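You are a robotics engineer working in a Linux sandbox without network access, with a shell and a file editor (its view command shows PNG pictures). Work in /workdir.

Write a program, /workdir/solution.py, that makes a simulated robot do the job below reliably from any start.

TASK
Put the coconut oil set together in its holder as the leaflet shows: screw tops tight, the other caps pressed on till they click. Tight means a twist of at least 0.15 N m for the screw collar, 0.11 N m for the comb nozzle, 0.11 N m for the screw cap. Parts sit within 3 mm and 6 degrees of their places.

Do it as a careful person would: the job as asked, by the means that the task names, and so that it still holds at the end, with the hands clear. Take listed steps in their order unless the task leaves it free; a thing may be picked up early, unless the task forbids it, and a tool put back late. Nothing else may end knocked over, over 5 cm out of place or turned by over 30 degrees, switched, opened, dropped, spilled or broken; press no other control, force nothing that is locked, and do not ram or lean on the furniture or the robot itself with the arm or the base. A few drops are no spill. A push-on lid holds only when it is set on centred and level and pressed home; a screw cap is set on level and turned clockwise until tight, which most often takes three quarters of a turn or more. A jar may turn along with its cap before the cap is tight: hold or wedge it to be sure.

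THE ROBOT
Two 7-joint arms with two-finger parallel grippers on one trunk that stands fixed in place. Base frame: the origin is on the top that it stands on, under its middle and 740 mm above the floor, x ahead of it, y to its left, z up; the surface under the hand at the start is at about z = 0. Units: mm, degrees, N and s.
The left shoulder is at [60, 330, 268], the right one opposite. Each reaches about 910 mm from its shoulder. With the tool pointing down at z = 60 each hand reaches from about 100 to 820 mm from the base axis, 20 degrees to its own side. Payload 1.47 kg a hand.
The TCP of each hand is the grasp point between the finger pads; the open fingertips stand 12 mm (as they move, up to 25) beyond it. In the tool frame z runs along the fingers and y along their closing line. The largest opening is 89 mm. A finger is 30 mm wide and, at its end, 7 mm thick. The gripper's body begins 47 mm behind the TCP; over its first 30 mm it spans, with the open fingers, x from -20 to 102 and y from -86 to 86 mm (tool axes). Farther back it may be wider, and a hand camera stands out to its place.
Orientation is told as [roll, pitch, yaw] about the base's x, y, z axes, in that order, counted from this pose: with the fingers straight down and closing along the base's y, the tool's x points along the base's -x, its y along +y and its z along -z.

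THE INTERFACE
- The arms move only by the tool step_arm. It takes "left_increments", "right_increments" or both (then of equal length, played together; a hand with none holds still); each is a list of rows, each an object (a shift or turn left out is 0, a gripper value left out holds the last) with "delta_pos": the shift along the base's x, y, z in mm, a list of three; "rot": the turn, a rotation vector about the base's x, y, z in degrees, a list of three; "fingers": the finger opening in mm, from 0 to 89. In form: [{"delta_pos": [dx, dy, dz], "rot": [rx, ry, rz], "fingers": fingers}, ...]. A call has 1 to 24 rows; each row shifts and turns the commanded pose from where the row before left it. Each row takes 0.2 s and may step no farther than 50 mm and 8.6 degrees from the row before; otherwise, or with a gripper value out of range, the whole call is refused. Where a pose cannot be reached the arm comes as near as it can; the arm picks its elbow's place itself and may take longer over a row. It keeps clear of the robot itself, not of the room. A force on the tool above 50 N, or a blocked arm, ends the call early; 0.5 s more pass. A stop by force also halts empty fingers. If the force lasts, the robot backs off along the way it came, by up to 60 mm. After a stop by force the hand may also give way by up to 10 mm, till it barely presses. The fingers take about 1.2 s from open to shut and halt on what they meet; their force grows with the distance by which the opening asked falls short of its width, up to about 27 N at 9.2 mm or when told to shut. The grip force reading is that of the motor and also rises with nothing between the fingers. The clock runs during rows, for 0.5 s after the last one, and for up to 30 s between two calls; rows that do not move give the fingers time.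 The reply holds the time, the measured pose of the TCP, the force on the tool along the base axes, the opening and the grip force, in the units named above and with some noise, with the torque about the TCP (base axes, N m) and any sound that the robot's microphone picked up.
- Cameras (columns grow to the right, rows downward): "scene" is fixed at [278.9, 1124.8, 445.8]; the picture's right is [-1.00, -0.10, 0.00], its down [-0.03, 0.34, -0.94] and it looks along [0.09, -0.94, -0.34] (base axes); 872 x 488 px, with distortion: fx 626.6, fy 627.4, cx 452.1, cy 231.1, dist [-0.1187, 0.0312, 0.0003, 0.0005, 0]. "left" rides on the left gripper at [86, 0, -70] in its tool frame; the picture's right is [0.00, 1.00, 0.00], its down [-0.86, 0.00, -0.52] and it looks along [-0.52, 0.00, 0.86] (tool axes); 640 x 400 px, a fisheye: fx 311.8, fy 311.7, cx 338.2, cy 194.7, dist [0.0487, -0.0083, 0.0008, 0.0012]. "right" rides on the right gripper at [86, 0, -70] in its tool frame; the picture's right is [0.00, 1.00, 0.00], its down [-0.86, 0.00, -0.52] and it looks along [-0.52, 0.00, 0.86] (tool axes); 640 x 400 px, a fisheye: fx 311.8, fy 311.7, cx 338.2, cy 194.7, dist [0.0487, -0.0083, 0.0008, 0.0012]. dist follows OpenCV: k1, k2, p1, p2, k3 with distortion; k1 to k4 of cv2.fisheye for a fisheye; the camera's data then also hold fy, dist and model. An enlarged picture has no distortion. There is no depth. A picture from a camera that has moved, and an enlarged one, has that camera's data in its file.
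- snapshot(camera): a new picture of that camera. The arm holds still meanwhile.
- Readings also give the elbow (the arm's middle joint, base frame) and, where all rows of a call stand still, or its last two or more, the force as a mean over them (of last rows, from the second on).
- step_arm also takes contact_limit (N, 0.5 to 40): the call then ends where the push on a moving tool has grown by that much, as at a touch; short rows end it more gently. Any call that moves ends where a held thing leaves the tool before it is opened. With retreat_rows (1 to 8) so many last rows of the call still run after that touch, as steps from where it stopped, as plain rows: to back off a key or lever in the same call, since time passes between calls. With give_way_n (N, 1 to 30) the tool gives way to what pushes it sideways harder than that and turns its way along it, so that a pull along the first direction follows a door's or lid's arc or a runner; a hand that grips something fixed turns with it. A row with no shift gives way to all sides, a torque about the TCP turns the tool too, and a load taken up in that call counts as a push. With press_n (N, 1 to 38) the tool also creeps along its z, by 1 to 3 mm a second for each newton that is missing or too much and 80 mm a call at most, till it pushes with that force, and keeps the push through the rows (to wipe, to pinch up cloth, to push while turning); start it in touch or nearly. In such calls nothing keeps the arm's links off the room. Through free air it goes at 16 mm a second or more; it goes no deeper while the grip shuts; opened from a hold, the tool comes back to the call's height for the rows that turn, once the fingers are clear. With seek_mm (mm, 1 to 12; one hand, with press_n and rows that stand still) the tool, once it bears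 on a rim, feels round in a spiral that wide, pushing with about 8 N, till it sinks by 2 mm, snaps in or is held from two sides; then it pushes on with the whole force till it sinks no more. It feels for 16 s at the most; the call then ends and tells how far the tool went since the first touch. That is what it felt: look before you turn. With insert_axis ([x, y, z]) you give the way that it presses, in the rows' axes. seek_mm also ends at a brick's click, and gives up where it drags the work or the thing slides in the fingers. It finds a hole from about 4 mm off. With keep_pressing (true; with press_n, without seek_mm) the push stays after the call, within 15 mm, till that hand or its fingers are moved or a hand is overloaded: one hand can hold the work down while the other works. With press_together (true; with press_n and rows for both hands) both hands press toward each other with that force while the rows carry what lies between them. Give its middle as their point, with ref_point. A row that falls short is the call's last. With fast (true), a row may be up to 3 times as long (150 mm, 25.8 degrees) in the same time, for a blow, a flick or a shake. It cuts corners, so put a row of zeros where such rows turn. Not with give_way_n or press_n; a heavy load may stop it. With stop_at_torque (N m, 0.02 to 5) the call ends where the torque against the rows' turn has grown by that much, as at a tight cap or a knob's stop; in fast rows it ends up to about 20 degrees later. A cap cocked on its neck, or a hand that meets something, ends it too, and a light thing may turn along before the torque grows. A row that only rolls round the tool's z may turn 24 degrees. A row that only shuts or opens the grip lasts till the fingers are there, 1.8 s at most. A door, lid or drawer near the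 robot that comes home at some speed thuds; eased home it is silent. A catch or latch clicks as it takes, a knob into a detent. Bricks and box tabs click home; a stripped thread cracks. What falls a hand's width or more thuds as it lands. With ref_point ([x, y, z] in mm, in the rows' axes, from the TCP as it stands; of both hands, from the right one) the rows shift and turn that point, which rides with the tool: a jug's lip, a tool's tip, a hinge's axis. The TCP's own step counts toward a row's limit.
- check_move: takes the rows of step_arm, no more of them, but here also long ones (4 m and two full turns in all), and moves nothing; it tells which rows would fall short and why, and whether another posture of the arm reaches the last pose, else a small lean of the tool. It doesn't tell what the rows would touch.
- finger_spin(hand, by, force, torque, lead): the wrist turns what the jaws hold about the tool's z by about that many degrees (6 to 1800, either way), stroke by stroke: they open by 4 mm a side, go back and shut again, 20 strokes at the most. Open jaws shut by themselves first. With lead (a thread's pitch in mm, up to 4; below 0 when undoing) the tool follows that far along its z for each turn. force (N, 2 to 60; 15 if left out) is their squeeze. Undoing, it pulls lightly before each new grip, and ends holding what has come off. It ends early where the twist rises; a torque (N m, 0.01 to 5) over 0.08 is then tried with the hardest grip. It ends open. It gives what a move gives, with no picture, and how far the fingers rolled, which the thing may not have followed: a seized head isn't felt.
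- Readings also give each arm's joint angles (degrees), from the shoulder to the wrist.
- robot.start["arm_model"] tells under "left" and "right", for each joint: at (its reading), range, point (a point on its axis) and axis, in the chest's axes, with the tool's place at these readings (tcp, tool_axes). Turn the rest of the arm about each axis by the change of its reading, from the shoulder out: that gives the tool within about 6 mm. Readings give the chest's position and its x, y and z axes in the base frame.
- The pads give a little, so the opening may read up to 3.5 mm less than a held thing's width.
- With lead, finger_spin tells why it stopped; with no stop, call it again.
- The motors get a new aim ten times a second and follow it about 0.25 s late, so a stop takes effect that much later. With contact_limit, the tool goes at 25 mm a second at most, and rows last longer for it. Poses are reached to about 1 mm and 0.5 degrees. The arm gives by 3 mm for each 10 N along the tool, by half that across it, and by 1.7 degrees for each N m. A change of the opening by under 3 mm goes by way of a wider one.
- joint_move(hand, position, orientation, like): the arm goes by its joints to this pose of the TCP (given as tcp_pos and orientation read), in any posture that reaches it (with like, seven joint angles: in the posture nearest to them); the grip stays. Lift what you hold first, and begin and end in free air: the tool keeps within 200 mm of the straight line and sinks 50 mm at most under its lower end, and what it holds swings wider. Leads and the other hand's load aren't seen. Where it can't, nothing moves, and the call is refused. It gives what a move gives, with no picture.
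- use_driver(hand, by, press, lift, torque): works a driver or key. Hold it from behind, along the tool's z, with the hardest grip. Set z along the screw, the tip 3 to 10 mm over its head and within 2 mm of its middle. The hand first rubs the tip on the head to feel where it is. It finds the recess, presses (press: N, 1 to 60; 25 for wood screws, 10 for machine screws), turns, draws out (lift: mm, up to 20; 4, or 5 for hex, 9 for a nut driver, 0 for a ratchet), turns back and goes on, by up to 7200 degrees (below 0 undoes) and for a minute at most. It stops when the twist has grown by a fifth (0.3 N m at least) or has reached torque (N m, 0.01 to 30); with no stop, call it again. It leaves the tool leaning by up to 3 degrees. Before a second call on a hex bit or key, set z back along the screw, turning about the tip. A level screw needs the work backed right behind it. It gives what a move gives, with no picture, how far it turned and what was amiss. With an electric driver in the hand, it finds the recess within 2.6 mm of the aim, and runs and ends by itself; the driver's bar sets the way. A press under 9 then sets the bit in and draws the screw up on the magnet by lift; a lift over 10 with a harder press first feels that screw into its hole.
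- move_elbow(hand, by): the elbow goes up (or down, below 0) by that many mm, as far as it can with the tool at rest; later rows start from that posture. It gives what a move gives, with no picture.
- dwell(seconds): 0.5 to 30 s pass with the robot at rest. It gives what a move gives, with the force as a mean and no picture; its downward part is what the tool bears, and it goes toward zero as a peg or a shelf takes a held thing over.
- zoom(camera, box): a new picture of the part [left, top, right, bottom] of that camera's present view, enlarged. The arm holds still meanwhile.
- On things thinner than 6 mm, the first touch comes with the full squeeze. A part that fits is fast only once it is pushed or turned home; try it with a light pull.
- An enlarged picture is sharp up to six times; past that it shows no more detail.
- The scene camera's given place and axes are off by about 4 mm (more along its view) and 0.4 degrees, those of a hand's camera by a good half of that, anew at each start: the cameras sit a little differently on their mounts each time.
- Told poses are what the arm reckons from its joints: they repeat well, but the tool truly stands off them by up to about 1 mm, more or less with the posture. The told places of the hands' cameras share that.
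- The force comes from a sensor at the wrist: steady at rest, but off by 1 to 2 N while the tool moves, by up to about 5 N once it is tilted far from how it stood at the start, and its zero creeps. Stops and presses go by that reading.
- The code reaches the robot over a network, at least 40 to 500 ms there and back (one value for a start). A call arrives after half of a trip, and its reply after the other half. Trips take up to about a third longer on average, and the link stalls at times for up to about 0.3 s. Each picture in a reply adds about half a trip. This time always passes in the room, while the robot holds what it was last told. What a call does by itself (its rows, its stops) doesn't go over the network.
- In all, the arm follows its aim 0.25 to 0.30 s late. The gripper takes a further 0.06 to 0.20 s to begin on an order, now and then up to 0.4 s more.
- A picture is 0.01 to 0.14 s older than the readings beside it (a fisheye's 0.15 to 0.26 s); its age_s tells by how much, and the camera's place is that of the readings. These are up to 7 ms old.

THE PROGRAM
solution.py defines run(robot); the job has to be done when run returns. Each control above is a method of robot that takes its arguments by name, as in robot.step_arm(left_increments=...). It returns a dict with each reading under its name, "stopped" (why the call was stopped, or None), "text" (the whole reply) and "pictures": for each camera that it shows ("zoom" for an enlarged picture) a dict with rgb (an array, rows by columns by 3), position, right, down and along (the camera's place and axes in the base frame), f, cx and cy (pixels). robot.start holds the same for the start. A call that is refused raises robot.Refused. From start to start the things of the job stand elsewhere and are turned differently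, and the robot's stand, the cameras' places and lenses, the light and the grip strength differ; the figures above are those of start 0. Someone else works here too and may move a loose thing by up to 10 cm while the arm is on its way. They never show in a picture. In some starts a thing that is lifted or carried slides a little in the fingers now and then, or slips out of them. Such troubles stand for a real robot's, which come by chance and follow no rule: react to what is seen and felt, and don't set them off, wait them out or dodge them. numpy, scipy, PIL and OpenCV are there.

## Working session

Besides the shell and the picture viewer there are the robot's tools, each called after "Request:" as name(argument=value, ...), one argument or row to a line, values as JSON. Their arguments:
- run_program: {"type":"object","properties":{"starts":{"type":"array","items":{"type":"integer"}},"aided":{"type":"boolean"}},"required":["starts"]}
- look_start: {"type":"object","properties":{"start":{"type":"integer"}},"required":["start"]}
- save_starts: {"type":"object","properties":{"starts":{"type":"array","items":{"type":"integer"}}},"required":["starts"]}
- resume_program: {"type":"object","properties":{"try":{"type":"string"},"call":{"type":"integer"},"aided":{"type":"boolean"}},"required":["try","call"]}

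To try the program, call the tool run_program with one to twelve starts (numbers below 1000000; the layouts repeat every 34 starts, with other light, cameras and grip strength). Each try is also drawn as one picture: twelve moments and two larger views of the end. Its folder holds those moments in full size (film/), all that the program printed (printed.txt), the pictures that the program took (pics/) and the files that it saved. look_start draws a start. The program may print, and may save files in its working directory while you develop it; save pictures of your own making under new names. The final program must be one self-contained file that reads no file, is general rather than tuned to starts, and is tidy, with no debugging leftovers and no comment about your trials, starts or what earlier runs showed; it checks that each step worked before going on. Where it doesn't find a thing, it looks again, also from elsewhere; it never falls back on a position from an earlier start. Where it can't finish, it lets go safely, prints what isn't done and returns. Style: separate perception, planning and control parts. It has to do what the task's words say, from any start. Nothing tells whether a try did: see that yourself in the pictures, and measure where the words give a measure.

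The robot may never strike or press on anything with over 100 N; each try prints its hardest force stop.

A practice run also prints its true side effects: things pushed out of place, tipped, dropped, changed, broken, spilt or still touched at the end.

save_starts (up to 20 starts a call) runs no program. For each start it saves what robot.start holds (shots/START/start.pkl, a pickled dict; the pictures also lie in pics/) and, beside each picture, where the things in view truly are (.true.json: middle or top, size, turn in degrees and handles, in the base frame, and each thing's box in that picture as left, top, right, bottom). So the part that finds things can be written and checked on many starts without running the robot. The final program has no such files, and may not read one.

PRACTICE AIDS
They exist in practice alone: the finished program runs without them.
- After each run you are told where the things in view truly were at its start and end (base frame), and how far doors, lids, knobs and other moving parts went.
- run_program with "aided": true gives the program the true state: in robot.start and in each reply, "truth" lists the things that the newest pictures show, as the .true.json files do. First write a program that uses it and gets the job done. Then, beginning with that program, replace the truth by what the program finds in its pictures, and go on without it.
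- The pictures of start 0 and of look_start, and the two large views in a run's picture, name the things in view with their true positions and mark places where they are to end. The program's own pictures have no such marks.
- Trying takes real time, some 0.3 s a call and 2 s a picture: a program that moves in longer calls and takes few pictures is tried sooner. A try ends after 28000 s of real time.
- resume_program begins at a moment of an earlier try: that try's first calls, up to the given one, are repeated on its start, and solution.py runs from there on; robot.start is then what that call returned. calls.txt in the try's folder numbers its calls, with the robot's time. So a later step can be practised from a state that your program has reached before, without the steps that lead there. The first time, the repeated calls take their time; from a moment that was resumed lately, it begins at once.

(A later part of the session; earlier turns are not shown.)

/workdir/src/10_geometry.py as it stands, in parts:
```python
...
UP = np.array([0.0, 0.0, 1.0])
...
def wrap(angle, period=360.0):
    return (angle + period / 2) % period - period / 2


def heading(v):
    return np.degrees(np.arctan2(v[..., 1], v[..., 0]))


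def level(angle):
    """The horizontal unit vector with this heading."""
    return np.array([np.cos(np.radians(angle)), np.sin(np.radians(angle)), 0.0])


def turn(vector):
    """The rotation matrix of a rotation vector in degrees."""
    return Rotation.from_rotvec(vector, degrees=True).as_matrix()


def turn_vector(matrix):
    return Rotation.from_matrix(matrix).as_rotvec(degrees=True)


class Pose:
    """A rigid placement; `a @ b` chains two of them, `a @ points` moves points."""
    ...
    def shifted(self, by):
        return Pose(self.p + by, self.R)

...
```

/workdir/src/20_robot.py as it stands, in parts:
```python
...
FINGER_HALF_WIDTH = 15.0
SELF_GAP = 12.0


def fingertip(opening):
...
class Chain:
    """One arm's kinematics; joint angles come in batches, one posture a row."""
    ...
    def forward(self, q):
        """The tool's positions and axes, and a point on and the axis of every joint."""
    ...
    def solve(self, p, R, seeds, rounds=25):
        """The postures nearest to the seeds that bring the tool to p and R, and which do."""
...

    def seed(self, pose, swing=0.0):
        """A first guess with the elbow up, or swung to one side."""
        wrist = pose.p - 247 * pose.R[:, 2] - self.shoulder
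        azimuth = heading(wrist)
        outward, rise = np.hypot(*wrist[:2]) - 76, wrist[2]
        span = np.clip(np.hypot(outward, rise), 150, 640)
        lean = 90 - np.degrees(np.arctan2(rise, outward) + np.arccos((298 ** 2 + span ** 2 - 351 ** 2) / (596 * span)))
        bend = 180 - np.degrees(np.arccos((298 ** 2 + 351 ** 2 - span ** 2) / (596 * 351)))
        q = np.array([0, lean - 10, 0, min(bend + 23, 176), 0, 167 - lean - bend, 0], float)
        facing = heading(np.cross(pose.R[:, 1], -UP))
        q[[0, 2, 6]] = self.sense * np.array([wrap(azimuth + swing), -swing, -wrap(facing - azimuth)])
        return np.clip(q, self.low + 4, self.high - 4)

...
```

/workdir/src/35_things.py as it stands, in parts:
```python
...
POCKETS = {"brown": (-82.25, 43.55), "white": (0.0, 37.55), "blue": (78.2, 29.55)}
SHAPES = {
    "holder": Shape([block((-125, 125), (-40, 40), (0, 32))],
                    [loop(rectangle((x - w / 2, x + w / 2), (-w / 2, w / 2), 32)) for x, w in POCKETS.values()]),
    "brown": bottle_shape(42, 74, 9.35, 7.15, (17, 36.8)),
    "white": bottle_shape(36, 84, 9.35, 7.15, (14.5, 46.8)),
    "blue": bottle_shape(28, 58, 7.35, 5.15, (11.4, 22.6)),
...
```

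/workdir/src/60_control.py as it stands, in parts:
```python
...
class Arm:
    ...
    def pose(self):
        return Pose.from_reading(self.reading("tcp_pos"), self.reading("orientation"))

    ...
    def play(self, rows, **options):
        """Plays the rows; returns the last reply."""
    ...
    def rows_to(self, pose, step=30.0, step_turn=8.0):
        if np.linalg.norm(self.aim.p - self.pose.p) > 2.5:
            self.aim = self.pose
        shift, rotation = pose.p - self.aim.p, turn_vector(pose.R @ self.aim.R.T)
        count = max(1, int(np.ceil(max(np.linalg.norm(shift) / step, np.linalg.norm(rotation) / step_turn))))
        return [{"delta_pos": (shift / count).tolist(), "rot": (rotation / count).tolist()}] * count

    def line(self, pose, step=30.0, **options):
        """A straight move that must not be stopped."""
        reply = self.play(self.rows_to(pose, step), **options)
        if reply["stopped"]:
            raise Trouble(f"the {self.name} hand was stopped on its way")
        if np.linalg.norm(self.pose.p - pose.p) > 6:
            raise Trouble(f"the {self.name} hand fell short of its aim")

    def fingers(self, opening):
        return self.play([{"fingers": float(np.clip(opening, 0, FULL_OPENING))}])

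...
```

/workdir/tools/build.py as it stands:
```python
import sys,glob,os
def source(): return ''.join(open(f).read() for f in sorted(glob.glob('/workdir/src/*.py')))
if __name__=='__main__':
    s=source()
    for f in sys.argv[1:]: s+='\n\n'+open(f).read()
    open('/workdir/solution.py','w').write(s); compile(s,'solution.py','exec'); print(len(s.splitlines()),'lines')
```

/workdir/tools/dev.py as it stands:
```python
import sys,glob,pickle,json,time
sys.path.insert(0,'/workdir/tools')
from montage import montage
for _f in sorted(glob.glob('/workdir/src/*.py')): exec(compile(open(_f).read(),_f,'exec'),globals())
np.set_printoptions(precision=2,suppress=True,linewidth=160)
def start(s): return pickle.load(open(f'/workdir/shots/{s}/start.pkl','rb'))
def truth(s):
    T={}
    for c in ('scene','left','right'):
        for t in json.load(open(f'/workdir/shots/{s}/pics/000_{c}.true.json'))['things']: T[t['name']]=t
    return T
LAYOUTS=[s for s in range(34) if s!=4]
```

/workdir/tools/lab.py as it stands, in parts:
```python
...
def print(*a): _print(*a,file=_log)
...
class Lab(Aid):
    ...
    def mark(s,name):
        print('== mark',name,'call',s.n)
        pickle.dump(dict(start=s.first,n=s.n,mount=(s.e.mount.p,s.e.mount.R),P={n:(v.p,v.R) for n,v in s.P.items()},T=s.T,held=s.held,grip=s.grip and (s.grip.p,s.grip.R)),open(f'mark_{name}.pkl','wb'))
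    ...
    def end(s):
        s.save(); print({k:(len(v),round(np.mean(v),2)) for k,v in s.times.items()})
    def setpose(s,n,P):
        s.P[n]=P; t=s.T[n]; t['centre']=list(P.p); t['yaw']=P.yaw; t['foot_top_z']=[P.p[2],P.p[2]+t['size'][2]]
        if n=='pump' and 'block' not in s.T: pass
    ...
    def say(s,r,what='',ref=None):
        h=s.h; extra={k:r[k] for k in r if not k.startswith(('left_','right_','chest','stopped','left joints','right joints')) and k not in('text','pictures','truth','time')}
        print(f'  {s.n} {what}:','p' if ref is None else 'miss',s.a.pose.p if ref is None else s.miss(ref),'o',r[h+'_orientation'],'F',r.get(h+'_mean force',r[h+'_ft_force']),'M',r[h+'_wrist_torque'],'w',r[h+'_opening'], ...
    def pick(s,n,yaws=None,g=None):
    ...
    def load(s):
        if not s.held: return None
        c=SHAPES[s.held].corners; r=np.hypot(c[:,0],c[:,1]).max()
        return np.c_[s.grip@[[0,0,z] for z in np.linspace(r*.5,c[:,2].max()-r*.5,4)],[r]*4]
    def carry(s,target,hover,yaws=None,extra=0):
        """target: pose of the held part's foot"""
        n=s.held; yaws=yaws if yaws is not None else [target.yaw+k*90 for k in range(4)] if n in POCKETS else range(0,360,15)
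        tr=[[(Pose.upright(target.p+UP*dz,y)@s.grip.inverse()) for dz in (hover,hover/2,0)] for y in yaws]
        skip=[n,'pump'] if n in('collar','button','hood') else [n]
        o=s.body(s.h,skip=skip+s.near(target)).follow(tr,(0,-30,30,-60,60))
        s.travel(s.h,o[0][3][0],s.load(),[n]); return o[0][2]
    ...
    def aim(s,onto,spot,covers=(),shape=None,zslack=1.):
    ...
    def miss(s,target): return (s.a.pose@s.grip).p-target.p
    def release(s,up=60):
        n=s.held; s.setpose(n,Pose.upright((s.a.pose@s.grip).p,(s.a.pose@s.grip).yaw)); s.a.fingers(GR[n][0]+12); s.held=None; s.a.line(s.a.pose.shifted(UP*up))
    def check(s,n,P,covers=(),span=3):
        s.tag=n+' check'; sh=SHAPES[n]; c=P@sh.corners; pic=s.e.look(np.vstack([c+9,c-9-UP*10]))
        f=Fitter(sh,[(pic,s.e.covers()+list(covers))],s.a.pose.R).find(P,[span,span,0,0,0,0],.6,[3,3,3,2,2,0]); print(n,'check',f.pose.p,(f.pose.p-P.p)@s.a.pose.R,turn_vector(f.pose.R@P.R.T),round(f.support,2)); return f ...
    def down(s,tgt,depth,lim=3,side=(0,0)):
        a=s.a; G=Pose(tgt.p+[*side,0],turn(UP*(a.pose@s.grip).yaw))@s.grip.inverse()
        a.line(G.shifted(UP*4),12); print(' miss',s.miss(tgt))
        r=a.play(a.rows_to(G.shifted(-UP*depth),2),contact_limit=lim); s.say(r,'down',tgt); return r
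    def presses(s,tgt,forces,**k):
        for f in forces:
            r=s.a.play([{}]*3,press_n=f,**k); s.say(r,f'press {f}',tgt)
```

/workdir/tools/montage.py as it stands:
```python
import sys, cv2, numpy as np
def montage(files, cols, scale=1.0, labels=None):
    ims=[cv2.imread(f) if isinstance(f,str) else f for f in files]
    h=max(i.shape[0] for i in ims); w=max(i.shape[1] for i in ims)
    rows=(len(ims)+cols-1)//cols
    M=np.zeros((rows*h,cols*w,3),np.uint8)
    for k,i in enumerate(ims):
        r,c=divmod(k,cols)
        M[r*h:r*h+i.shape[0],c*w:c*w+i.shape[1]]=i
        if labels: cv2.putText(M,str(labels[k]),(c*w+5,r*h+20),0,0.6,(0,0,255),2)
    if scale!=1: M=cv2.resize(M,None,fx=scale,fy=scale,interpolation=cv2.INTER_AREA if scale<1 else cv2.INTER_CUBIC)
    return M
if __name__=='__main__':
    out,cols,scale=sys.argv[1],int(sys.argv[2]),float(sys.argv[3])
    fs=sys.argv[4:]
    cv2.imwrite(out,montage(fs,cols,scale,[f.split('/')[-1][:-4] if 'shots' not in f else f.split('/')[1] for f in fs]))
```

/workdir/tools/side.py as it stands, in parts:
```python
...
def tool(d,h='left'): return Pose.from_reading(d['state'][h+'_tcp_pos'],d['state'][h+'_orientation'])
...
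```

```bash
cd /workdir; cut -c1-210 runs/017_start0/log.txt
```

```text
  5 touch: p [145.5 564.6  19.1] o [-0.2, 0.1, -110.1] F [-0.1, -0.2, -0.2] M [0.03, -0.01, 0.01] w 0.0 21.6  
250 rest cmd [ 0.35 -0.05 -0.1 ] meas [0. 0. 0.] [0. 0. 0.] F [-0.32 -0.01 -0.1 ] M [ 0.01 -0.05  0.01] dq [0. 0. 0. 0. 0. 0. 0.] 
250 (0, 0, -2) cmd [ 0.35 -0.05 -2.1 ] meas [ 0.19  0.07 -2.  ] [0. 0. 0.] F [-0.09 -0.03 -0.3 ] M [-0.01 -0.01  0.  ] dq [ 0.   0.7  0.   0.   0.  -0.7  0. ] 
250 (0, 0, -2) cmd [ 0.35 -0.05 -4.1 ] meas [ 0.06  0.13 -4.3 ] [0. 0. 0.] F [-0.25 -0.2  -0.1 ] M [ 0.04 -0.04  0.  ] dq [ 0.1  1.4 -0.1 -0.1  0.  -1.3  0. ] 
250 (-2, 0, 0) cmd [-1.65 -0.05 -4.1 ] meas [-2.18 -0.15 -4.1 ] [0. 0. 0.] F [-0.09 -0.03 -0.1 ] M [ 0.   -0.01  0.  ] dq [ 0.   1.  -0.1  0.4  0.  -1.3  0.1] 
250 (0, 0, -2) cmd [-1.65 -0.05 -6.1 ] meas [-1.84  0.08 -6.1 ] [0. 0. 0.] F [-0.28 -0.1  -0.2 ] M [ 0.02 -0.03  0.01] dq [ 0.1  1.7 -0.1  0.4  0.  -2.   0.1] 
250 (-2, 0, 0) cmd [-3.65 -0.05 -6.1 ] meas [-3.81  0.53 -6.1 ] [0. 0. 0.] F [-0.07  0.19 -0.1 ] M [-0.03 -0.    0.01] dq [ 0.   1.4 -0.1  0.7 -0.1 -2.   0. ] 
250 (0, 2, 0) cmd [-3.65  1.95 -6.1 ] meas [-4.21  1.34 -6.  ] [0. 0. 0.] F [-0.47 -0.17 -0.1 ] M [ 0.02 -0.07  0.  ] dq [-0.2  1.3 -0.3  0.8 -0.2 -2.  -0.1] 
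250 (0, -2, 0) cmd [-3.65 -0.05 -6.1 ] meas [-3.74  0.34 -6.1 ] [0. 0. 0.] F [-0.26  0.12 -0.2 ] M [-0.03 -0.03  0.01] dq [ 0.   1.4 -0.1  0.7 -0.1 -2.   0. ] 
250 (2, 0, 3) cmd [-1.65 -0.05 -3.1 ] meas [-1.14  0.22 -3.  ] [-0.  -0.1  0. ] F [-0.07  0.19 -0.1 ] M [-0.03 -0.01  0.01] dq [ 0.   0.7 -0.1  0.3 -0.1 -1.   0. ] 
250 (2, 0, 3) cmd [ 0.35 -0.05 -0.1 ] meas [0.4  0.36 0.2 ] [0. 0. 0.] F [-0.47 -0.17 -0.2 ] M [ 0.03 -0.08  0.  ] dq [ 0.1  0.1 -0.2 -0.1 -0.1  0.1  0. ] 
250 (0, 0, 3) cmd [ 0.35 -0.05  2.9 ] meas [0.37 0.45 2.6 ] [-0.  -0.1  0. ] F [-0.16  0.15 -0.4 ] M [-0.02 -0.02  0.  ] dq [ 0.1 -0.7 -0.2 -0.1 -0.1  0.8  0.1] 
  20 touch: p [260.5 676.6  19.1] o [0.0, -0.2, -60.1] F [-0.4, -0.3, 0.0] M [0.03, -0.07, 0.01] w 0.0 21.9  
400 rest cmd [-0.38  0.05 -0.2 ] meas [0. 0. 0.] [0. 0. 0.] F [-0.55  0.15  0.1 ] M [-0.03 -0.09  0.01] dq [0. 0. 0. 0. 0. 0. 0.] 
400 (0, 0, -2) cmd [-0.38  0.05 -2.2 ] meas [-0.17 -0.1  -2.2 ] [0. 0. 0.] F [-0.12 -0.19  0.1 ] M [ 0.02 -0.01  0.01] dq [ 0.   0.4  0.   0.   0.1 -0.3  0. ] 
400 (0, 0, -2) cmd [-0.38  0.05 -4.2 ] meas [-0.43 -0.25 -4.2 ] [0. 0. 0.] F [-0.21 -0.24  0.2 ] M [ 0.03 -0.03  0.01] dq [ 0.   0.8  0.   0.   0.1 -0.7  0. ] 
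400 (-2, 0, 0) cmd [-2.38  0.05 -4.2 ] meas [-2.02  0.1  -4.1 ] [0. 0. 0.] F [-0.26 -0.15 -0.3 ] M [ 0.02 -0.03  0.  ] dq [ 0.   0.5 -0.1  0.4  0.1 -0.8 -0.1] 
400 (0, 0, -2) cmd [-2.38  0.05 -6.2 ] meas [-2.21  0.23 -6.6 ] [0. 0. 0.] F [-0.52 -0.3   0.  ] M [ 0.03 -0.07  0.01] dq [ 0.   0.9 -0.1  0.4  0.2 -1.3 -0.1] 
400 (-2, 0, 0) cmd [-4.38  0.05 -6.2 ] meas [-4.61 -0.01 -6.3 ] [0. 0. 0.] F [-0.5   0.06  0.1 ] M [ 0.   -0.08  0.  ] dq [ 0.1  0.6 -0.1  0.9  0.2 -1.4 -0.1] 
400 (0, 2, 0) cmd [-4.38  2.05 -6.2 ] meas [-4.33  1.31 -6.7 ] [0. 0. 0.] F [-0.31 -0.06  0.1 ] M [-0.01 -0.05  0.01] dq [-0.1  0.6 -0.2  0.9  0.2 -1.4 -0.3] 
400 (0, -2, 0) cmd [-4.38  0.05 -6.2 ] meas [-4.7  -0.06 -6.6 ] [0. 0. 0.] F [-0.4  -0.11 -0.1 ] M [ 0.02 -0.05  0.01] dq [ 0.1  0.6 -0.1  0.9  0.2 -1.4 -0.1] 
400 (2, 0, 3) cmd [-2.38  0.05 -3.2 ] meas [-2.27  0.54 -3.2 ] [0. 0. 0.] F [-0.43 -0.25  0.1 ] M [ 0.04 -0.06  0.  ] dq [ 0.1  0.3 -0.2  0.5  0.2 -0.7 -0.2] 
400 (2, 0, 3) cmd [-0.38  0.05 -0.2 ] meas [-0.68  0.18 -0.5 ] [0. 0. 0.] F [-0.32  0.16  0.  ] M [-0.02 -0.05  0.01] dq [ 0.2  0.  -0.2  0.1  0.1 -0.1 -0.1] 
400 (0, 0, 3) cmd [-0.38  0.05  2.8 ] meas [-1.04  0.21  2.9 ] [0. 0. 0.] F [-0.36  0.02  0.  ] M [-0.01 -0.04  0.  ] dq [ 0.2 -0.6 -0.3  0.2  0.1  0.5 -0.1] 
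  35 touch: p [413.4 751.5  24.3] o [0.2, 0.0, -129.9] F [-0.2, -0.4, 0.5] M [0.04, 0.0, 0.01] w 0.0 21.3  row 7 (left hand): the force on the tool changed by as much as was asked; the c
550 rest cmd [0. 0. 0.] meas [0. 0. 0.] [0. 0. 0.] F [-0.23 -0.19  0.1 ] M [ 0.03 -0.03  0.01] dq [0. 0. 0. 0. 0. 0. 0.] 
550 (0, 0, -2) cmd [ 0.  0. -2.] meas [ 0.14 -0.01  0.  ] [0. 0. 0.] F [-2.15 -0.24  3.9 ] M [0.04 0.   0.01] dq [ 0.   0.   0.   0.  -0.1  0.   0. ] 
550 (0, 0, -2) cmd [ 0.  0. -4.] meas [ 0.14 -0.01  0.  ] [0. 0. 0.] F [-4.71 -0.3   7.9 ] M [0.05 0.05 0.  ] dq [ 0.   0.   0.  -0.1  0.   0.   0. ] 
550 (-2, 0, 0) cmd [-2.  0. -4.] meas [ 0.14 -0.01  0.  ] [ 0.1 -0.2  0. ] F [0.13 0.63 5.5 ] M [ 0.03  0.03 -0.01] dq [ 0.  -0.1 -0.1  0.2 -0.1 -0.4  0. ] 
550 (0, 0, -2) cmd [-2.  0. -6.] meas [ 0.14 -0.01  0.  ] [ 0.1 -0.1  0. ] F [-1.73  0.51  9.  ] M [ 0.07  0.11 -0.01] dq [ 0.1  0.  -0.1  0.1 -0.1 -0.3  0.1] 
550 (-2, 0, 0) cmd [-4.  0. -6.] meas [0.  0.  0.1] [ 0.  -0.5  0. ] F [ 1.9  -0.24  7.5 ] M [0.04 0.02 0.  ] dq [ 0.  -0.3  0.   0.6  0.  -0.9  0. ] 
550 (0, 2, 0) cmd [-4.  2. -6.] meas [-0.06  0.08  0.1 ] [-0.1 -0.5 -0. ] F [ 1.9 -1.8  7. ] M [ 0.02 -0.02  0.01] dq [-0.1 -0.3  0.   0.6  0.1 -0.9 -0.2] 
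550 (0, -2, 0) cmd [-4.  0. -6.] meas [-0.06  0.08  0.1 ] [ 0.  -0.5  0. ] F [ 1.74 -0.37  6.9 ] M [ 0.05 -0.03  0.  ] dq [ 0.  -0.3  0.   0.6  0.  -0.9  0. ] 
550 (2, 0, 3) cmd [-2.  0. -3.] meas [-0.22 -0.05  0.  ] [ 0.1 -0.2  0. ] F [0.51 0.17 3.4 ] M [ 0.08 -0.05  0.  ] dq [ 0.1 -0.2 -0.1  0.3  0.  -0.4  0. ] 
550 (2, 0, 3) cmd [0. 0. 0.] meas [-0.29 -0.12  0.  ] [0. 0. 0.] F [-0.54 -0.45  0.6 ] M [ 0.04 -0.03  0.  ] dq [ 0.1  0.  -0.1  0.   0.   0.   0. ] 
550 (0, 0, 3) cmd [0. 0. 3.] meas [-0.21  0.09  3.1 ] [0. 0. 0.] F [-0.24 -0.33 -0.1 ] M [ 0.05 -0.03  0.01] dq [ 0.1 -0.4 -0.1  0.   0.   0.3 -0.1] 
  50 touch: p [573.3 761.2  24.5] o [0.1, 0.0, 150.2] F [-0.6, -0.5, 0.7] M [0.03, -0.05, 0.0] w 0.0 21.8  row 6 (left hand): the force on the tool changed by as much as was asked; the c
670 rest cmd [-0.08  0.06  0.  ] meas [0. 0. 0.] [0. 0. 0.] F [-0.26 -0.31  0.3 ] M [ 0.04 -0.03  0.  ] dq [0. 0. 0. 0. 0. 0. 0.] 
670 (0, 0, -2) cmd [-0.08  0.06 -2.  ] meas [0.42 0.04 0.  ] [ 0.03 -0.09  0.1 ] F [-1.55 -0.14  3.  ] M [ 0.01 -0.02  0.  ] dq [ 0.   0.1  0.  -0.1  0.   0.   0. ] 
670 (0, 0, -2) cmd [-0.08  0.06 -4.  ] meas [ 0.5  -0.03  0.  ] [ 0.03 -0.09  0.1 ] F [-3.1   0.51  5.8 ] M [0.03 0.01 0.  ] dq [ 0.   0.1  0.   0.   0.  -0.1  0.1] 
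670 (-2, 0, 0) cmd [-2.08  0.06 -4.  ] meas [ 0.08 -0.06  0.  ] [ 0.14 -0.38  0.1 ] F [1.68 0.29 3.4 ] M [ 0.04 -0.07  0.  ] dq [ 0.  -0.3  0.   0.7 -0.1 -0.8  0.1] 
670 (0, 0, -2) cmd [-2.08  0.06 -6.  ] meas [ 0.08 -0.06  0.  ] [ 0.17 -0.47  0.1 ] F [0.69 0.2  5.9 ] M [ 0.07 -0.04 -0.01] dq [ 0.  -0.4  0.   0.8 -0.1 -0.9  0.1] 
670 (-2, 0, 0) cmd [-4.08  0.06 -6.  ] meas [-0.63 -0.13  0.  ] [ 0.11 -0.6   0.  ] F [ 3.08 -0.37  5.3 ] M [ 0.11 -0.07 -0.03] dq [ 0.  -0.7  0.   1.4 -0.1 -1.4  0.1] 
670 (0, 2, 0) cmd [-4.08  2.06 -6.  ] meas [-1.18 -0.32 -0.2 ] [ 0.02 -0.63 -0.1 ] F [ 2.99 -1.73  5.6 ] M [ 0.1  -0.05 -0.02] dq [ 0.  -0.8  0.1  1.6 -0.1 -1.4 -0.1] 
670 (0, -2, 0) cmd [-4.08  0.06 -6.  ] meas [-1.32 -0.33 -0.2 ] [ 0.11 -0.6   0.  ] F [ 3.08 -0.37  5.3 ] M [ 0.1  -0.06 -0.02] dq [ 0.  -0.8  0.   1.7 -0.1 -1.5  0. ] 
670 (2, 0, 3) cmd [-2.08  0.06 -3.  ] meas [-1.32 -0.33 -0.2 ] [ 0.1  -0.28  0.  ] F [ 0.43 -0.1   3.3 ] M [ 0.07 -0.03 -0.01] dq [ 0.  -0.5  0.   1.  -0.1 -0.7  0. ] 
670 (2, 0, 3) cmd [-0.08  0.06  0.  ] meas [-0.43 -0.82  0.  ] [ 0.  -0.   0.1] F [-0.21 -0.09  0.2 ] M [ 0.05 -0.03  0.01] dq [ 0.  -0.1  0.1  0.1  0.   0.   0.1] 
670 (0, 0, 3) cmd [-0.08  0.06  3.  ] meas [-0.57 -0.83  3.1 ] [0. 0. 0.] F [-0.18 -0.37 -0.1 ] M [ 0.04 -0.02  0.01] dq [ 0.  -0.4  0.1  0.2  0.   0.2  0.1] 
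{'joint_move': (5, np.float64(1.39)), 'step_arm': (53, np.float64(0.64)), 'dwell': (4, np.float64(0.69))}
```

```bash
cd /workdir; cat > tools/comp.py <<'E'
import sys; sys.path.insert(0,'/workdir/tools')
from dev import *
from scipy.optimize import nnls
st=start(0); chest=Pose(st["chest position"],np.transpose(st["chest axes"])); ch=Chain(st['arm_model']['left'],chest)
rec=pickle.load(open('runs/017_start0/rec.pkl','rb'))
A=[];b=[]
for rad,w,ap,aR,p,R,q,F,M in rec:
    if F[2]<2: continue
    at,_,pts,ax=ch.forward(q); J=np.c_[np.cross(ax[0],at[0]-pts[0]),ax[0]].T  # 6x7 mm/rad
    wr=np.r_[np.array(F)+[.2,.3,0],(np.array(M)-[.04,-.02,0])*1000]; tau=J.T@wr
    d=np.r_[p-ap,np.radians(turn_vector(R@aR.T))]
    W=np.array([1,1,1,200,200,200])
    A.append(J*tau*W[:,None]); b.append(d*W); print(rad,d[:3],np.degrees(d[3:]),tau/1000)
A=np.vstack(A); b=np.concatenate(b); x,res=nnls(A,b); print('K Nm/rad',1/(x+1e-12)/1000,res/np.sqrt(len(b)))
print((A@x-b).reshape(-1,6))
for rad in (200,290,400,550,670):
    T=Pose.tool(ch.shoulder*[1,1,0]+rad*level(0)+UP*120,0); q,_=ch.solve(T.p,T.R,ch.seed(T)); at,_,pts,ax=ch.forward(q); J=np.cross(ax[0],at[0]-pts[0]).T; print(rad,((J*x)@J.T).ravel())
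E
python3 tools/comp.py
```

```text
550 [0.1 0.1 2. ] [0. 0. 0.] [ 0.1  -1.66  0.08 -0.49  0.01  0.2   0.01]
550 [0.1 0.1 4. ] [0. 0. 0.] [ 0.14 -3.19  0.11 -0.66 -0.    0.57  0.  ]
550 [1.39 1.63 4.  ] [ 0.22 -0.05  0.  ] [-0.36 -3.07 -0.43 -2.09 -0.08 -0.48 -0.01]
550 [1.39 1.63 6.  ] [0.14 0.01 0.  ] [-0.29 -4.46 -0.38 -2.37 -0.1  -0.2  -0.01]
550 [2.57 3.06 6.1 ] [ 0.38 -0.32  0.  ] [ 0.11 -4.6   0.07 -3.62  0.   -1.07 -0.  ]
550 [4.   1.78 6.1 ] [ 0.32 -0.4  -0.  ] [ 0.96 -4.38  1.01 -3.5   0.17 -1.07  0.01]
550 [2.47 3.06 6.1 ] [ 0.38 -0.32  0.  ] [ 0.18 -4.3   0.14 -3.4   0.01 -1.04 -0.  ]
550 [1.19 1.33 3.  ] [ 0.22 -0.05  0.  ] [-0.11 -2.08 -0.18 -1.61 -0.06 -0.48 -0.  ]
670 [0.4 0.3 2. ] [ 0.09 -0.05  0.1 ] [ 0.02 -1.7   0.03 -0.74  0.01  0.09 -0.  ]
670 [0.5 0.3 4. ] [ 0.09 -0.05  0.1 ] [-0.41 -3.16 -0.37 -1.25 -0.11  0.29  0.  ]
670 [1.73 1.29 4.  ] [ 0.35 -0.2   0.1 ] [-0.26 -2.81 -0.24 -2.17 -0.08 -0.79 -0.  ]
670 [1.73 1.29 6.  ] [ 0.43 -0.25  0.1 ] [-0.19 -4.2  -0.21 -2.77 -0.1  -0.71 -0.01]
670 [2.76 2.07 6.  ] [ 0.47 -0.38  0.  ] [ 0.21 -4.41  0.11 -3.46 -0.06 -1.29 -0.03]
670 [3.75 0.04 5.8 ] [ 0.42 -0.47 -0.1 ] [ 1.1  -4.57  0.93 -3.52  0.17 -1.27 -0.02]
670 [2.36 1.47 5.8 ] [ 0.47 -0.38  0.  ] [ 0.2  -4.4   0.12 -3.45 -0.04 -1.27 -0.02]
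670 [0.83 0.19 2.8 ] [ 0.26 -0.15  0.  ] [ 0.01 -2.39 -0.03 -1.61 -0.05 -0.43 -0.01]
K Nm/rad [4.35e+02 5.50e+02 1.00e+09 1.97e+03 1.41e+02 5.80e+02 1.00e+09] 0.4942756669990589
[[ 0.5   0.4  -0.28  0.44 -0.39 -0.04]
 [ 0.91  0.78 -0.76  0.78 -0.68 -0.07]
 [-0.44  0.25 -0.5   0.42 -0.73  0.07]
 [-0.    0.63 -1.09  1.02 -1.24  0.02]
 [-0.29 -0.61 -0.71  0.49 -0.45 -0.05]
 [-0.9  -0.17 -0.95  0.56 -0.23 -0.25]
 [-0.25 -0.82 -1.06  0.38 -0.36 -0.07]
 [-0.35 -0.07 -0.57  0.1  -0.48 -0.02]
 [ 0.28  0.21  0.21  0.11 -0.34 -0.35]
 [ 0.17  1.26  0.07  0.56 -0.64 -0.25]
 [-0.53  0.38 -0.03 -0.16 -0.4  -0.3 ]
 [ 0.06  0.77 -0.21 -0.1  -0.63 -0.34]
 [-0.18 -0.23  0.26 -0.05 -0.45 -0.14]
 [-0.07  0.6   0.64 -0.04 -0.36 -0.02]
 [ 0.22  0.36  0.42 -0.07 -0.45 -0.12]
 [ 0.33  0.84  0.49 -0.11 -0.35 -0.04]]
200 [ 0.21  0.    0.16  0.    0.3  -0.    0.16 -0.    0.17]
290 [ 0.24  0.    0.19  0.    0.3  -0.    0.19 -0.    0.23]
400 [ 0.24  0.    0.22  0.    0.46 -0.    0.22 -0.    0.37]
550 [ 0.23  0.    0.26  0.    0.84 -0.    0.26 -0.    0.64]
670 [ 0.19  0.    0.28  0.    1.31 -0.    0.28 -0.    0.92]
```

```bash
cd /workdir; python3 - <<'E'
s=open('src/20_robot.py').read()
s=s.replace('''SELF_GAP = 12.0
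''','''SELF_GAP = 12.0
JOINT_STIFFNESS = np.array([450, 500, 1200, 1500, 500, 580, 500]) * 1000.0
''')
s=s.replace('''    def seed(self, pose, swing=0.0):''','''    def give(self, q, force):
        """How far a force on the tool shifts (mm) and turns (degrees) it."""
        at, _, points, axes = (v[0] for v in self.forward(q))
        levers = np.cross(axes, at - points)
        bends = levers @ force / JOINT_STIFFNESS
        return bends @ levers, np.degrees(bends @ axes)

    def seed(self, pose, swing=0.0):''')
open('src/20_robot.py','w').write(s)
s=open('src/60_control.py').read()
s=s.replace('''        if np.linalg.norm(self.aim.p - self.pose.p) > 2.5:
            self.aim = self.pose
''','')
s=s.replace('''    def fingers(self, opening):''','''    def bear(self, pose, force, step=2.5, **options):
        """Aims so far past the pose that the tool, held up there, pushes straight down with this force."""
        shift, rotation = self.chain.give(self.q, UP * force)
        return self.play(self.rows_to(Pose(pose.p - shift, turn(-rotation) @ pose.R), step), **options)

    def fingers(self, opening):''')
open('src/60_control.py','w').write(s)
s=open('tools/lab.py').read()
s+='''    def push(s,tgt,forces):
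        a=s.a; P=a.pose
        for f in forces:
            r=a.bear(Pose([*P.p[:2],a.pose.p[2]],P.R),f); s.say(r,f'push {f}',tgt)
        r=a.bear(Pose([*P.p[:2],a.pose.p[2]],P.R),0,6); s.say(r,f'relax',tgt)
'''
open('tools/lab.py','w').write(s)
E
cat > tools/exp.py <<'E'
def top(L,n): return L.P[n]@Pose([0,0,SHAPES[n].corners[:,2].max()])
def hcov(L): return [(SHAPES['holder'],L.P['holder'])]
def run(robot):
    L=Lab(robot,'/workdir/runs/016_start0/mark_pump.pkl'); a=L.a
    try:
        for n in POCKETS: L.setpose(n,Pose(L.P[n].p*[1,1,0]+UP*8,L.P[n].R))
        L.pick('roller',g=7.5); L.carry(top(L,'blue'),25)
        L.aim('blue',top(L,'blue').p,hcov(L),zslack=0); tgt=top(L,'blue')
        r=L.down(tgt,9)
        if L.miss(tgt)[2]>-1.2: L.presses(tgt,[8],seek_mm=3)
        L.push(tgt,(5,10,15,20,25,30)); L.release(30)
        L.P['roller']=L.check('roller',tgt.shifted(-UP*6),[(SHAPES['blue'],L.P['blue'])]); L.mark('roller')
        L.pick('cap'); az=heading(L.P['blue'].p-a.chain.shoulder); L.carry(top(L,'blue'),35,[az+120+wrap((a.pose@L.grip).yaw-a.pose.yaw)])
        L.aim('blue',top(L,'blue').p,hcov(L)+[(SHAPES['roller'],L.P['roller'])],zslack=0); tgt=top(L,'blue')
        a.line(a.aim.shifted(-UP*15)); L.down(tgt,16); L.push(tgt,(5,10)); L.mark('capon'); print(a.q)
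        P=a.pose
        for k in range(8):
            P=Pose([*P.p[:2],a.pose.p[2]],turn(-UP*30)@P.R)
            r=a.bear(P,4,stop_at_torque=.08); L.say(r,f'turn {k}',tgt)
            if r['stopped']: break
        L.mark('turned')
    except Exception: print(traceback.format_exc())
    finally: L.end()
E
python3 tools/build.py tools/aid.py tools/lab.py tools/exp.py
```

```text
1110 lines
```

Request:
resume_program(
  try="runs/016_start0",
  call=101,
  aided=true,
)

```text
start 0: the program ran to its end; ended at 214 s after 46 calls; force stops 0; side effects: oil lid is still touched; picture: runs/018_start0/film.png
truly, at the start (base frame, mm): marble bottle holder middle [350.0, 353.0, 16.0], turned -78.0 degrees; brown square bottle middle [632.0, 436.0, 44.0], turned -8.0 degrees; white square bottle middle [549.0, 400.0, 49.0], turned -24.0 degrees; blue square bottle middle [715.0, 381.0, 36.0], turned -52.0 degrees; pump middle [231.0, 40.0, 50.0], turned -135.0 degrees; screw collar middle [479.0, 229.0, 10.0], turned 60.0 degrees; pump button middle [82.0, -117.0, 8.0], turned -97.0 degrees; pump hood middle [174.0, -106.0, 17.0], turned -167.0 degrees; comb nozzle middle [239.0, 120.0, 36.0], turned -149.0 degrees; tip cap middle [523.0, 298.0, 8.0], turned 78.0 degrees; roller ball insert middle [456.0, 84.0, 10.0], turned -85.0 degrees; screw cap middle [328.0, 186.0, 15.0], turned 116.0 degrees; leaflet middle [528.0, -46.0, 133.0], turned -132.0 degrees
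truly, at the end (base frame, mm): marble bottle holder middle [350.0, 353.0, 16.0], turned -78.0 degrees; brown square bottle middle [335.0, 434.0, 52.0], turned 11.0 degrees; white square bottle middle [351.0, 353.0, 57.0], turned 11.0 degrees; blue square bottle middle [366.0, 276.0, 44.0], turned -169.0 degrees; pump middle [336.0, 434.0, 80.0], turned -60.0 degrees; screw collar middle [479.0, 229.0, 10.0], turned 60.0 degrees; pump button middle [82.0, -117.0, 8.0], turned -97.0 degrees; pump hood middle [174.0, -106.0, 17.0], turned -167.0 degrees; comb nozzle middle [239.0, 120.0, 36.0], turned -149.0 degrees; tip cap middle [523.0, 298.0, 8.0], turned 78.0 degrees; roller ball insert middle [366.0, 276.0, 84.0], turned -105.0 degrees; screw cap middle [366.0, 276.0, 87.0], turned 62.0 degrees; leaflet middle [528.0, -46.0, 133.0], turned -132.0 degrees
```

```bash
cd /workdir; cut -c1-250 runs/018_start0/log.txt
```

```text
roller hover [-0.54 -0.73  0.  ] 0.81
  107 grip: p [455.1  84.7  32.4] o [-0.1, -0.1, -165.1] F [0.0, -0.47, 0.01] M [0.05, 0.01, 0.0] w 14.5 26.8  
roller in hand [0.18 0.02 0.05] [ 0.1 -0.3 -0. ] 0.72 173
blue target [-0.94  1.3  -0.  ] 0.51 0.6 282
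 miss [-0.34 -0.29  3.85]
  112 down: miss [-0.09 -0.08 -5.55] o [-0.2, 0.2, 174.8] F [0.0, -0.4, -0.8] M [0.05, 0.03, 0.01] w 14.5 26.5 {'heard': 'snap'} row 7 (left hand): the force on the tool changed by as much as was asked; the c
  113 push 5: miss [-0.67 -0.32 -5.95] o [-0.1, -0.1, 174.8] F [0.5, -0.1, 0.8] M [0.05, -0.01, 0.01] w 14.5 27.2  
  114 push 10: miss [-1.26  0.11 -5.75] o [0.0, 0.1, 174.8] F [1.9, -1.1, 3.3] M [0.01, -0.05, 0.03] w 14.5 27.3  
  115 push 15: miss [-1.28  0.26 -5.75] o [0.1, -0.1, 174.9] F [1.8, -1.0, 5.2] M [0.05, -0.01, 0.03] w 14.5 27.3  
  116 push 20: miss [-1.48  0.19 -5.75] o [-0.1, -0.3, 175.0] F [3.6, -0.8, 7.6] M [-0.02, -0.12, 0.01] w 14.5 26.8  
  117 push 25: miss [-1.62  0.24 -5.75] o [-0.2, -0.2, 175.0] F [4.4, -0.1, 9.0] M [0.0, -0.12, 0.01] w 14.5 26.6  
  118 push 30: miss [-1.77  0.34 -5.75] o [-0.2, -0.3, 175.0] F [4.6, 0.5, 12.4] M [0.06, -0.13, 0.02] w 14.5 26.5  
  119 relax: miss [-1.   -0.47 -5.15] o [-0.2, 0.0, 175.0] F [0.1, -0.3, -0.9] M [0.09, 0.04, 0.0] w 14.5 26.7  
roller check [366.78 276.2   74.36] [ 0.79  0.06 -0.36] [0.11 0.08 0.  ] 0.73
== mark roller call 122
cap hover [-0.8  -0.13  0.  ] 0.6
  129 grip: p [327.9 187.1  33.1] o [0.0, 0.1, 104.8] F [0.33, -0.6, 0.08] M [0.1, 0.05, 0.0] w 22.3 27.0  
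cap in hand [ 0.28 -0.   -0.57] [-0.08  0.51 -0.  ] 0.68 194
blue target [-0.96  1.21 -0.  ] 0.46 0.67 152
 miss [0.18 0.2  3.46]
  136 down: miss [-0.32  0.2  -5.44] o [-0.1, -0.4, -69.8] F [0.2, -0.5, 0.3] M [0.11, 0.07, 0.0] w 22.3 27.0  row 6 (left hand): the force on the tool changed by as much as was asked; the c
  137 push 5: miss [-0.66  0.12 -5.44] o [0.0, -0.4, -69.8] F [1.3, -0.1, 1.8] M [0.12, 0.01, -0.01] w 22.3 26.8  
  138 push 10: miss [-0.73 -0.01 -5.54] o [0.1, -0.3, -69.8] F [2.3, 0.1, 5.5] M [0.21, -0.04, -0.01] w 22.3 26.8  
  139 relax: miss [-0.54  0.05 -5.44] o [-0.1, -0.3, -69.8] F [-0.5, -0.9, 1.0] M [0.1, 0.07, 0.01] w 22.3 27.2  
== mark capon call 139
[  8.  -19.3   2.  158.4   1.5  40.9 119. ]
  140 turn 0: miss [-0.62  0.29 -5.64] o [-0.4, -0.2, -99.7] F [-1.3, -0.5, 2.4] M [0.06, 0.09, 0.03] w 22.3 27.1  
  141 turn 1: miss [-0.87  0.35 -5.94] o [-0.2, -0.4, -129.9] F [-0.8, -0.1, 2.7] M [0.15, 0.08, 0.02] w 22.3 27.1  
  142 turn 2: miss [-0.85  0.41 -6.14] o [-0.3, -0.4, -159.7] F [-0.7, 0.2, 3.0] M [0.07, 0.08, 0.03] w 22.3 26.9  
  143 turn 3: miss [-0.87  0.44 -6.34] o [-0.2, -0.6, 170.4] F [-0.6, 1.7, 3.1] M [0.17, 0.09, 0.03] w 22.3 26.4  
  144 turn 4: miss [-0.89  0.48 -6.64] o [-0.1, -0.6, 140.2] F [-0.6, 1.3, 2.9] M [0.16, 0.03, 0.02] w 22.3 27.2  
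  145 turn 5: miss [-0.8   0.19 -6.94] o [0.0, -0.6, 110.1] F [-0.5, 2.5, 3.4] M [0.25, 0.09, 0.03] w 22.3 26.9  
  146 turn 6: miss [-0.61  0.14 -7.24] o [0.2, -0.5, 80.2] F [-0.7, 2.6, 3.5] M [0.26, 0.05, 0.03] w 22.3 27.1  
  147 turn 7: miss [-0.89  0.46 -7.54] o [0.1, -0.4, 50.0] F [-0.3, 1.2, 2.9] M [0.13, 0.08, 0.03] w 22.3 27.0  
== mark turned call 147
{'step_arm': (35, np.float64(1.24)), 'joint_move': (6, np.float64(1.63)), 'zoom': (5, np.float64(0.99))}
```

```bash
cd /workdir; python3 - <<'E'
s=open('tools/comp.py').read()
s=s.replace("A.append(J*tau*W[:,None]); b.append(d*W); print(rad,d[:3],np.degrees(d[3:]),tau/1000)","d[:3]-=wr[:3]*[.15,.15,.3]; A.append(J*tau*W[:,None]); b.append(d*W)")
s=s.replace("print((A@x-b).reshape(-1,6))","")
open('tools/comp.py','w').write(s)
E
python3 tools/comp.py
cat > tools/exp.py <<'E'
def top(L,n): return L.P[n]@Pose([0,0,SHAPES[n].corners[:,2].max()])
def hcov(L): return [(SHAPES['holder'],L.P['holder'])]
def run(robot):
    L=Lab(robot,'/workdir/runs/018_start0/mark_turned.pkl'); a=L.a; tgt=top(L,'blue')
    try:
        a.bear(a.pose,0)
        for stroke in range(2):
            a.fingers(33); a.play([{'rot':[0,0,24]}]*10); r=a.fingers(0); L.say(r,'regrip',tgt)
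            for k in range(30):
                step=12 if -r['left_wrist_torque'][2]>-.05 else 6
                r=a.play([{'rot':[0,0,-step],'delta_pos':[0,0,-step*3/360]}]); print(k,step,r['left_orientation'][2],L.miss(tgt),r['left_wrist_torque'][2],r['left_ft_force'],r.get('heard',''),r['stopped'] or '')
                if a.q[6]<-150 or r['left_wrist_torque'][2]>.9: break
            if r['left_wrist_torque'][2]>.1 or a.q[6]>-150: break
    except Exception: print(traceback.format_exc())
    finally: L.end()
E
python3 tools/build.py tools/aid.py tools/lab.py tools/exp.py
```

```text
K Nm/rad [5.08e+02 1.23e+03 1.00e+09 7.81e+02 1.63e+02 8.32e+02 1.00e+09] 0.31595242728067047
200 [ 0.26  0.    0.24  0.    0.26 -0.    0.24 -0.    0.25]
290 [ 0.33  0.    0.26  0.    0.26 -0.    0.26 -0.    0.25]
400 [ 0.34  0.    0.28  0.    0.39 -0.    0.28 -0.    0.31]
550 [ 0.3   0.    0.29  0.    0.72 -0.    0.29 -0.    0.45]
670 [ 0.22 -0.    0.27 -0.    1.12 -0.    0.27 -0.    0.6 ]
1102 lines
```

Request:
resume_program(
  try="runs/018_start0",
  call=147,
  aided=true,
)

```text
start 0: the program ran to its end; ended at 276 s after 57 calls; force stops 0; side effects: oil lid is still touched; picture: runs/019_start0/film.png
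truly, at the start (base frame, mm): marble bottle holder middle [350.0, 353.0, 16.0], turned -78.0 degrees; brown square bottle middle [632.0, 436.0, 44.0], turned -8.0 degrees; white square bottle middle [549.0, 400.0, 49.0], turned -24.0 degrees; blue square bottle middle [715.0, 381.0, 36.0], turned -52.0 degrees; pump middle [231.0, 40.0, 50.0], turned -135.0 degrees; screw collar middle [479.0, 229.0, 10.0], turned 60.0 degrees; pump button middle [82.0, -117.0, 8.0], turned -97.0 degrees; pump hood middle [174.0, -106.0, 17.0], turned -167.0 degrees; comb nozzle middle [239.0, 120.0, 36.0], turned -149.0 degrees; tip cap middle [523.0, 298.0, 8.0], turned 78.0 degrees; roller ball insert middle [456.0, 84.0, 10.0], turned -85.0 degrees; screw cap middle [328.0, 186.0, 15.0], turned 116.0 degrees; leaflet middle [528.0, -46.0, 133.0], turned -132.0 degrees
truly, at the end (base frame, mm): marble bottle holder middle [350.0, 353.0, 16.0], turned -78.0 degrees; brown square bottle middle [335.0, 433.0, 52.0], turned 11.0 degrees; white square bottle middle [351.0, 353.0, 57.0], turned 11.0 degrees; blue square bottle middle [366.0, 276.0, 44.0], turned -171.0 degrees; pump middle [336.0, 434.0, 80.0], turned -60.0 degrees; screw collar middle [479.0, 229.0, 10.0], turned 60.0 degrees; pump button middle [82.0, -117.0, 8.0], turned -97.0 degrees; pump hood middle [174.0, -106.0, 17.0], turned -167.0 degrees; comb nozzle middle [239.0, 120.0, 36.0], turned -149.0 degrees; tip cap middle [523.0, 298.0, 8.0], turned 78.0 degrees; roller ball insert middle [366.0, 276.0, 84.0], turned -108.0 degrees; screw cap middle [366.0, 276.0, 83.0], turned -61.0 degrees; leaflet middle [528.0, -46.0, 133.0], turned -132.0 degrees
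```

```bash
cd /workdir; cut -c1-250 runs/019_start0/log.txt
```

```text
  151 regrip: miss [-1.04  0.21 -8.44] o [0.2, -0.5, -69.6] F [0.34, -0.63, -0.03] M [0.07, 0.05, 0.01] w 22.3 26.9  
0 12 -81.7 [-1.19  0.4  -8.54] 0.01 [-0.1, -0.2, 0.1]  
1 12 -93.8 [-1.34  0.15 -8.54] 0.03 [0.1, 1.6, 0.0]  
2 12 -105.7 [-1.19  0.33 -8.84] 0.03 [-0.2, 1.2, -0.3]  
3 12 -117.9 [-1.18  0.31 -8.84] 0.02 [-0.4, 0.2, -0.1]  
4 12 -129.8 [-1.19  0.35 -8.94] 0.02 [0.0, -0.3, -0.3]  
5 12 -141.6 [-1.08  0.15 -9.04] 0.03 [-1.0, 2.0, 0.7]  
6 12 -153.9 [-1.    0.45 -9.24] 0.03 [-0.5, 1.4, -0.3]  
7 12 -165.8 [-0.95  0.27 -9.34] 0.03 [-0.7, 2.5, 0.4]  
8 12 -177.7 [-1.09  0.12 -9.44] 0.04 [-0.6, 1.9, -0.1]  
9 12 170.2 [-0.99  0.42 -9.54] 0.03 [0.0, 0.8, -0.3]  
10 12 158.2 [-1.05  0.41 -9.64] 0.02 [0.1, 0.6, -0.3]  
11 12 146.3 [-1.23  0.23 -9.64] 0.02 [-0.1, 1.8, -0.2]  
12 12 134.4 [-1.28  0.09 -9.74] 0.01 [-0.1, 1.8, -0.1]  
13 12 122.1 [-1.21  0.07 -9.84] 0.03 [0.0, 3.9, -0.1]  
14 12 110.4 [-1.15  0.07 -9.94] 0.02 [0.0, 3.4, -0.2]  
15 12 98.3 [ -1.29  -0.03 -10.04] 0.02 [0.0, 1.5, -0.4]  
16 12 86.2 [ -1.18  -0.02 -10.14] 0.03 [-0.2, 2.6, -0.2]  
17 12 74.3 [ -1.13  -0.04 -10.14] 0.03 [-0.1, 2.3, -0.1]  
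18 12 62.1 [ -1.14   0.22 -10.24] 0.03 [-0.3, 1.7, 0.0]  
19 12 50.0 [ -1.24   0.08 -10.34] 0.02 [0.2, 0.1, -0.4]  
20 12 38.1 [ -1.26   0.06 -10.44] 0.03 [-0.4, 1.9, 0.5]  
21 12 26.2 [ -1.09   0.1  -10.44] 0.03 [-0.4, 1.8, 0.3]  
22 12 14.4 [ -1.17  -0.06 -10.64] 0.03 [-0.1, 1.7, 0.0]  
23 12 2.1 [ -1.11   0.39 -10.84] 0.03 [0.2, 1.0, -0.4]  
24 12 -9.9 [ -1.18   0.22 -10.94] 0.03 [-0.1, 1.4, -0.2]  
  179 regrip: miss [ -0.69   0.3  -10.74] o [0.2, -0.4, -129.6] F [-0.04, -0.35, -0.43] M [0.07, 0.05, 0.02] w 22.3 27.1  
0 12 -141.6 [ -0.68   0.15 -10.84] 0.03 [-0.7, 1.9, 0.4]  
1 12 -153.9 [ -1.1    0.01 -11.04] 0.03 [-0.7, 1.5, -0.1]  
2 12 -165.9 [ -1.04   0.31 -11.24] 0.02 [0.1, 0.6, -0.2]  
3 12 -177.8 [ -0.77   0.42 -11.34] 0.02 [0.0, 0.1, -0.3]  
4 12 170.5 [ -1.1    0.07 -11.44] 0.01 [-0.1, 0.5, -0.3]  
5 12 158.0 [ -0.98   0.34 -11.54] 0.03 [0.2, 0.4, -0.4]  
6 12 146.4 [ -1.33  -0.27 -11.34] 0.03 [-0.5, 1.4, 0.0]  
7 12 134.0 [ -1.08   0.01 -11.64] 0.02 [-0.2, 1.8, 0.1]  
8 12 122.3 [ -1.24  -0.44 -11.74] 0.03 [-1.2, 1.8, 0.0]  
9 12 110.5 [ -1.38  -0.52 -11.64] 0.02 [-0.4, 2.1, 0.1]  
10 12 98.3 [ -1.35  -0.21 -11.84] 0.02 [-0.1, 0.8, -0.2]  
11 12 86.1 [ -1.4   -0.22 -11.94] 0.03 [-0.4, 1.8, 0.0]  
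12 12 74.3 [ -1.32   0.04 -11.94] 0.03 [0.6, 1.1, -0.3]  
13 12 62.5 [ -1.37   0.07 -12.04] 0.11 [0.0, 2.1, 0.3]  
14 6 56.4 [ -1.51   0.03 -12.04] 0.16 [0.0, 2.8, 0.0]  
15 6 50.6 [ -1.52   0.07 -12.14] 0.2 [0.1, 2.7, 0.2]  
16 6 44.4 [ -1.63   0.03 -12.14] 0.22 [-0.7, 2.3, 0.0]  
17 6 38.8 [ -1.74   0.06 -12.14] 0.3 [-0.5, 0.6, -0.1]  
18 6 32.7 [ -1.95   0.07 -12.34] 0.21 [-2.0, 0.6, 1.0]  
19 6 26.4 [ -1.57  -0.   -12.54] 0.13 [-0.9, 2.5, 0.6]  
20 6 20.6 [ -1.56   0.34 -12.74] 0.13 [-1.0, 1.3, 1.8]  
21 6 14.8 [ -2.09   0.31 -12.74] 0.26 [-1.4, 1.9, 0.3]  
22 6 8.6 [ -1.38   0.3  -12.84] 0.25 [-1.4, 3.3, 2.4]  
23 6 2.8 [ -0.85   0.71 -12.64] 0.24 [-0.4, 3.2, 2.1]  
24 6 -3.6 [ -1.26   0.73 -12.74] 0.14 [-1.6, 2.2, 2.7]  
{'step_arm': (57, np.float64(1.16))}
```

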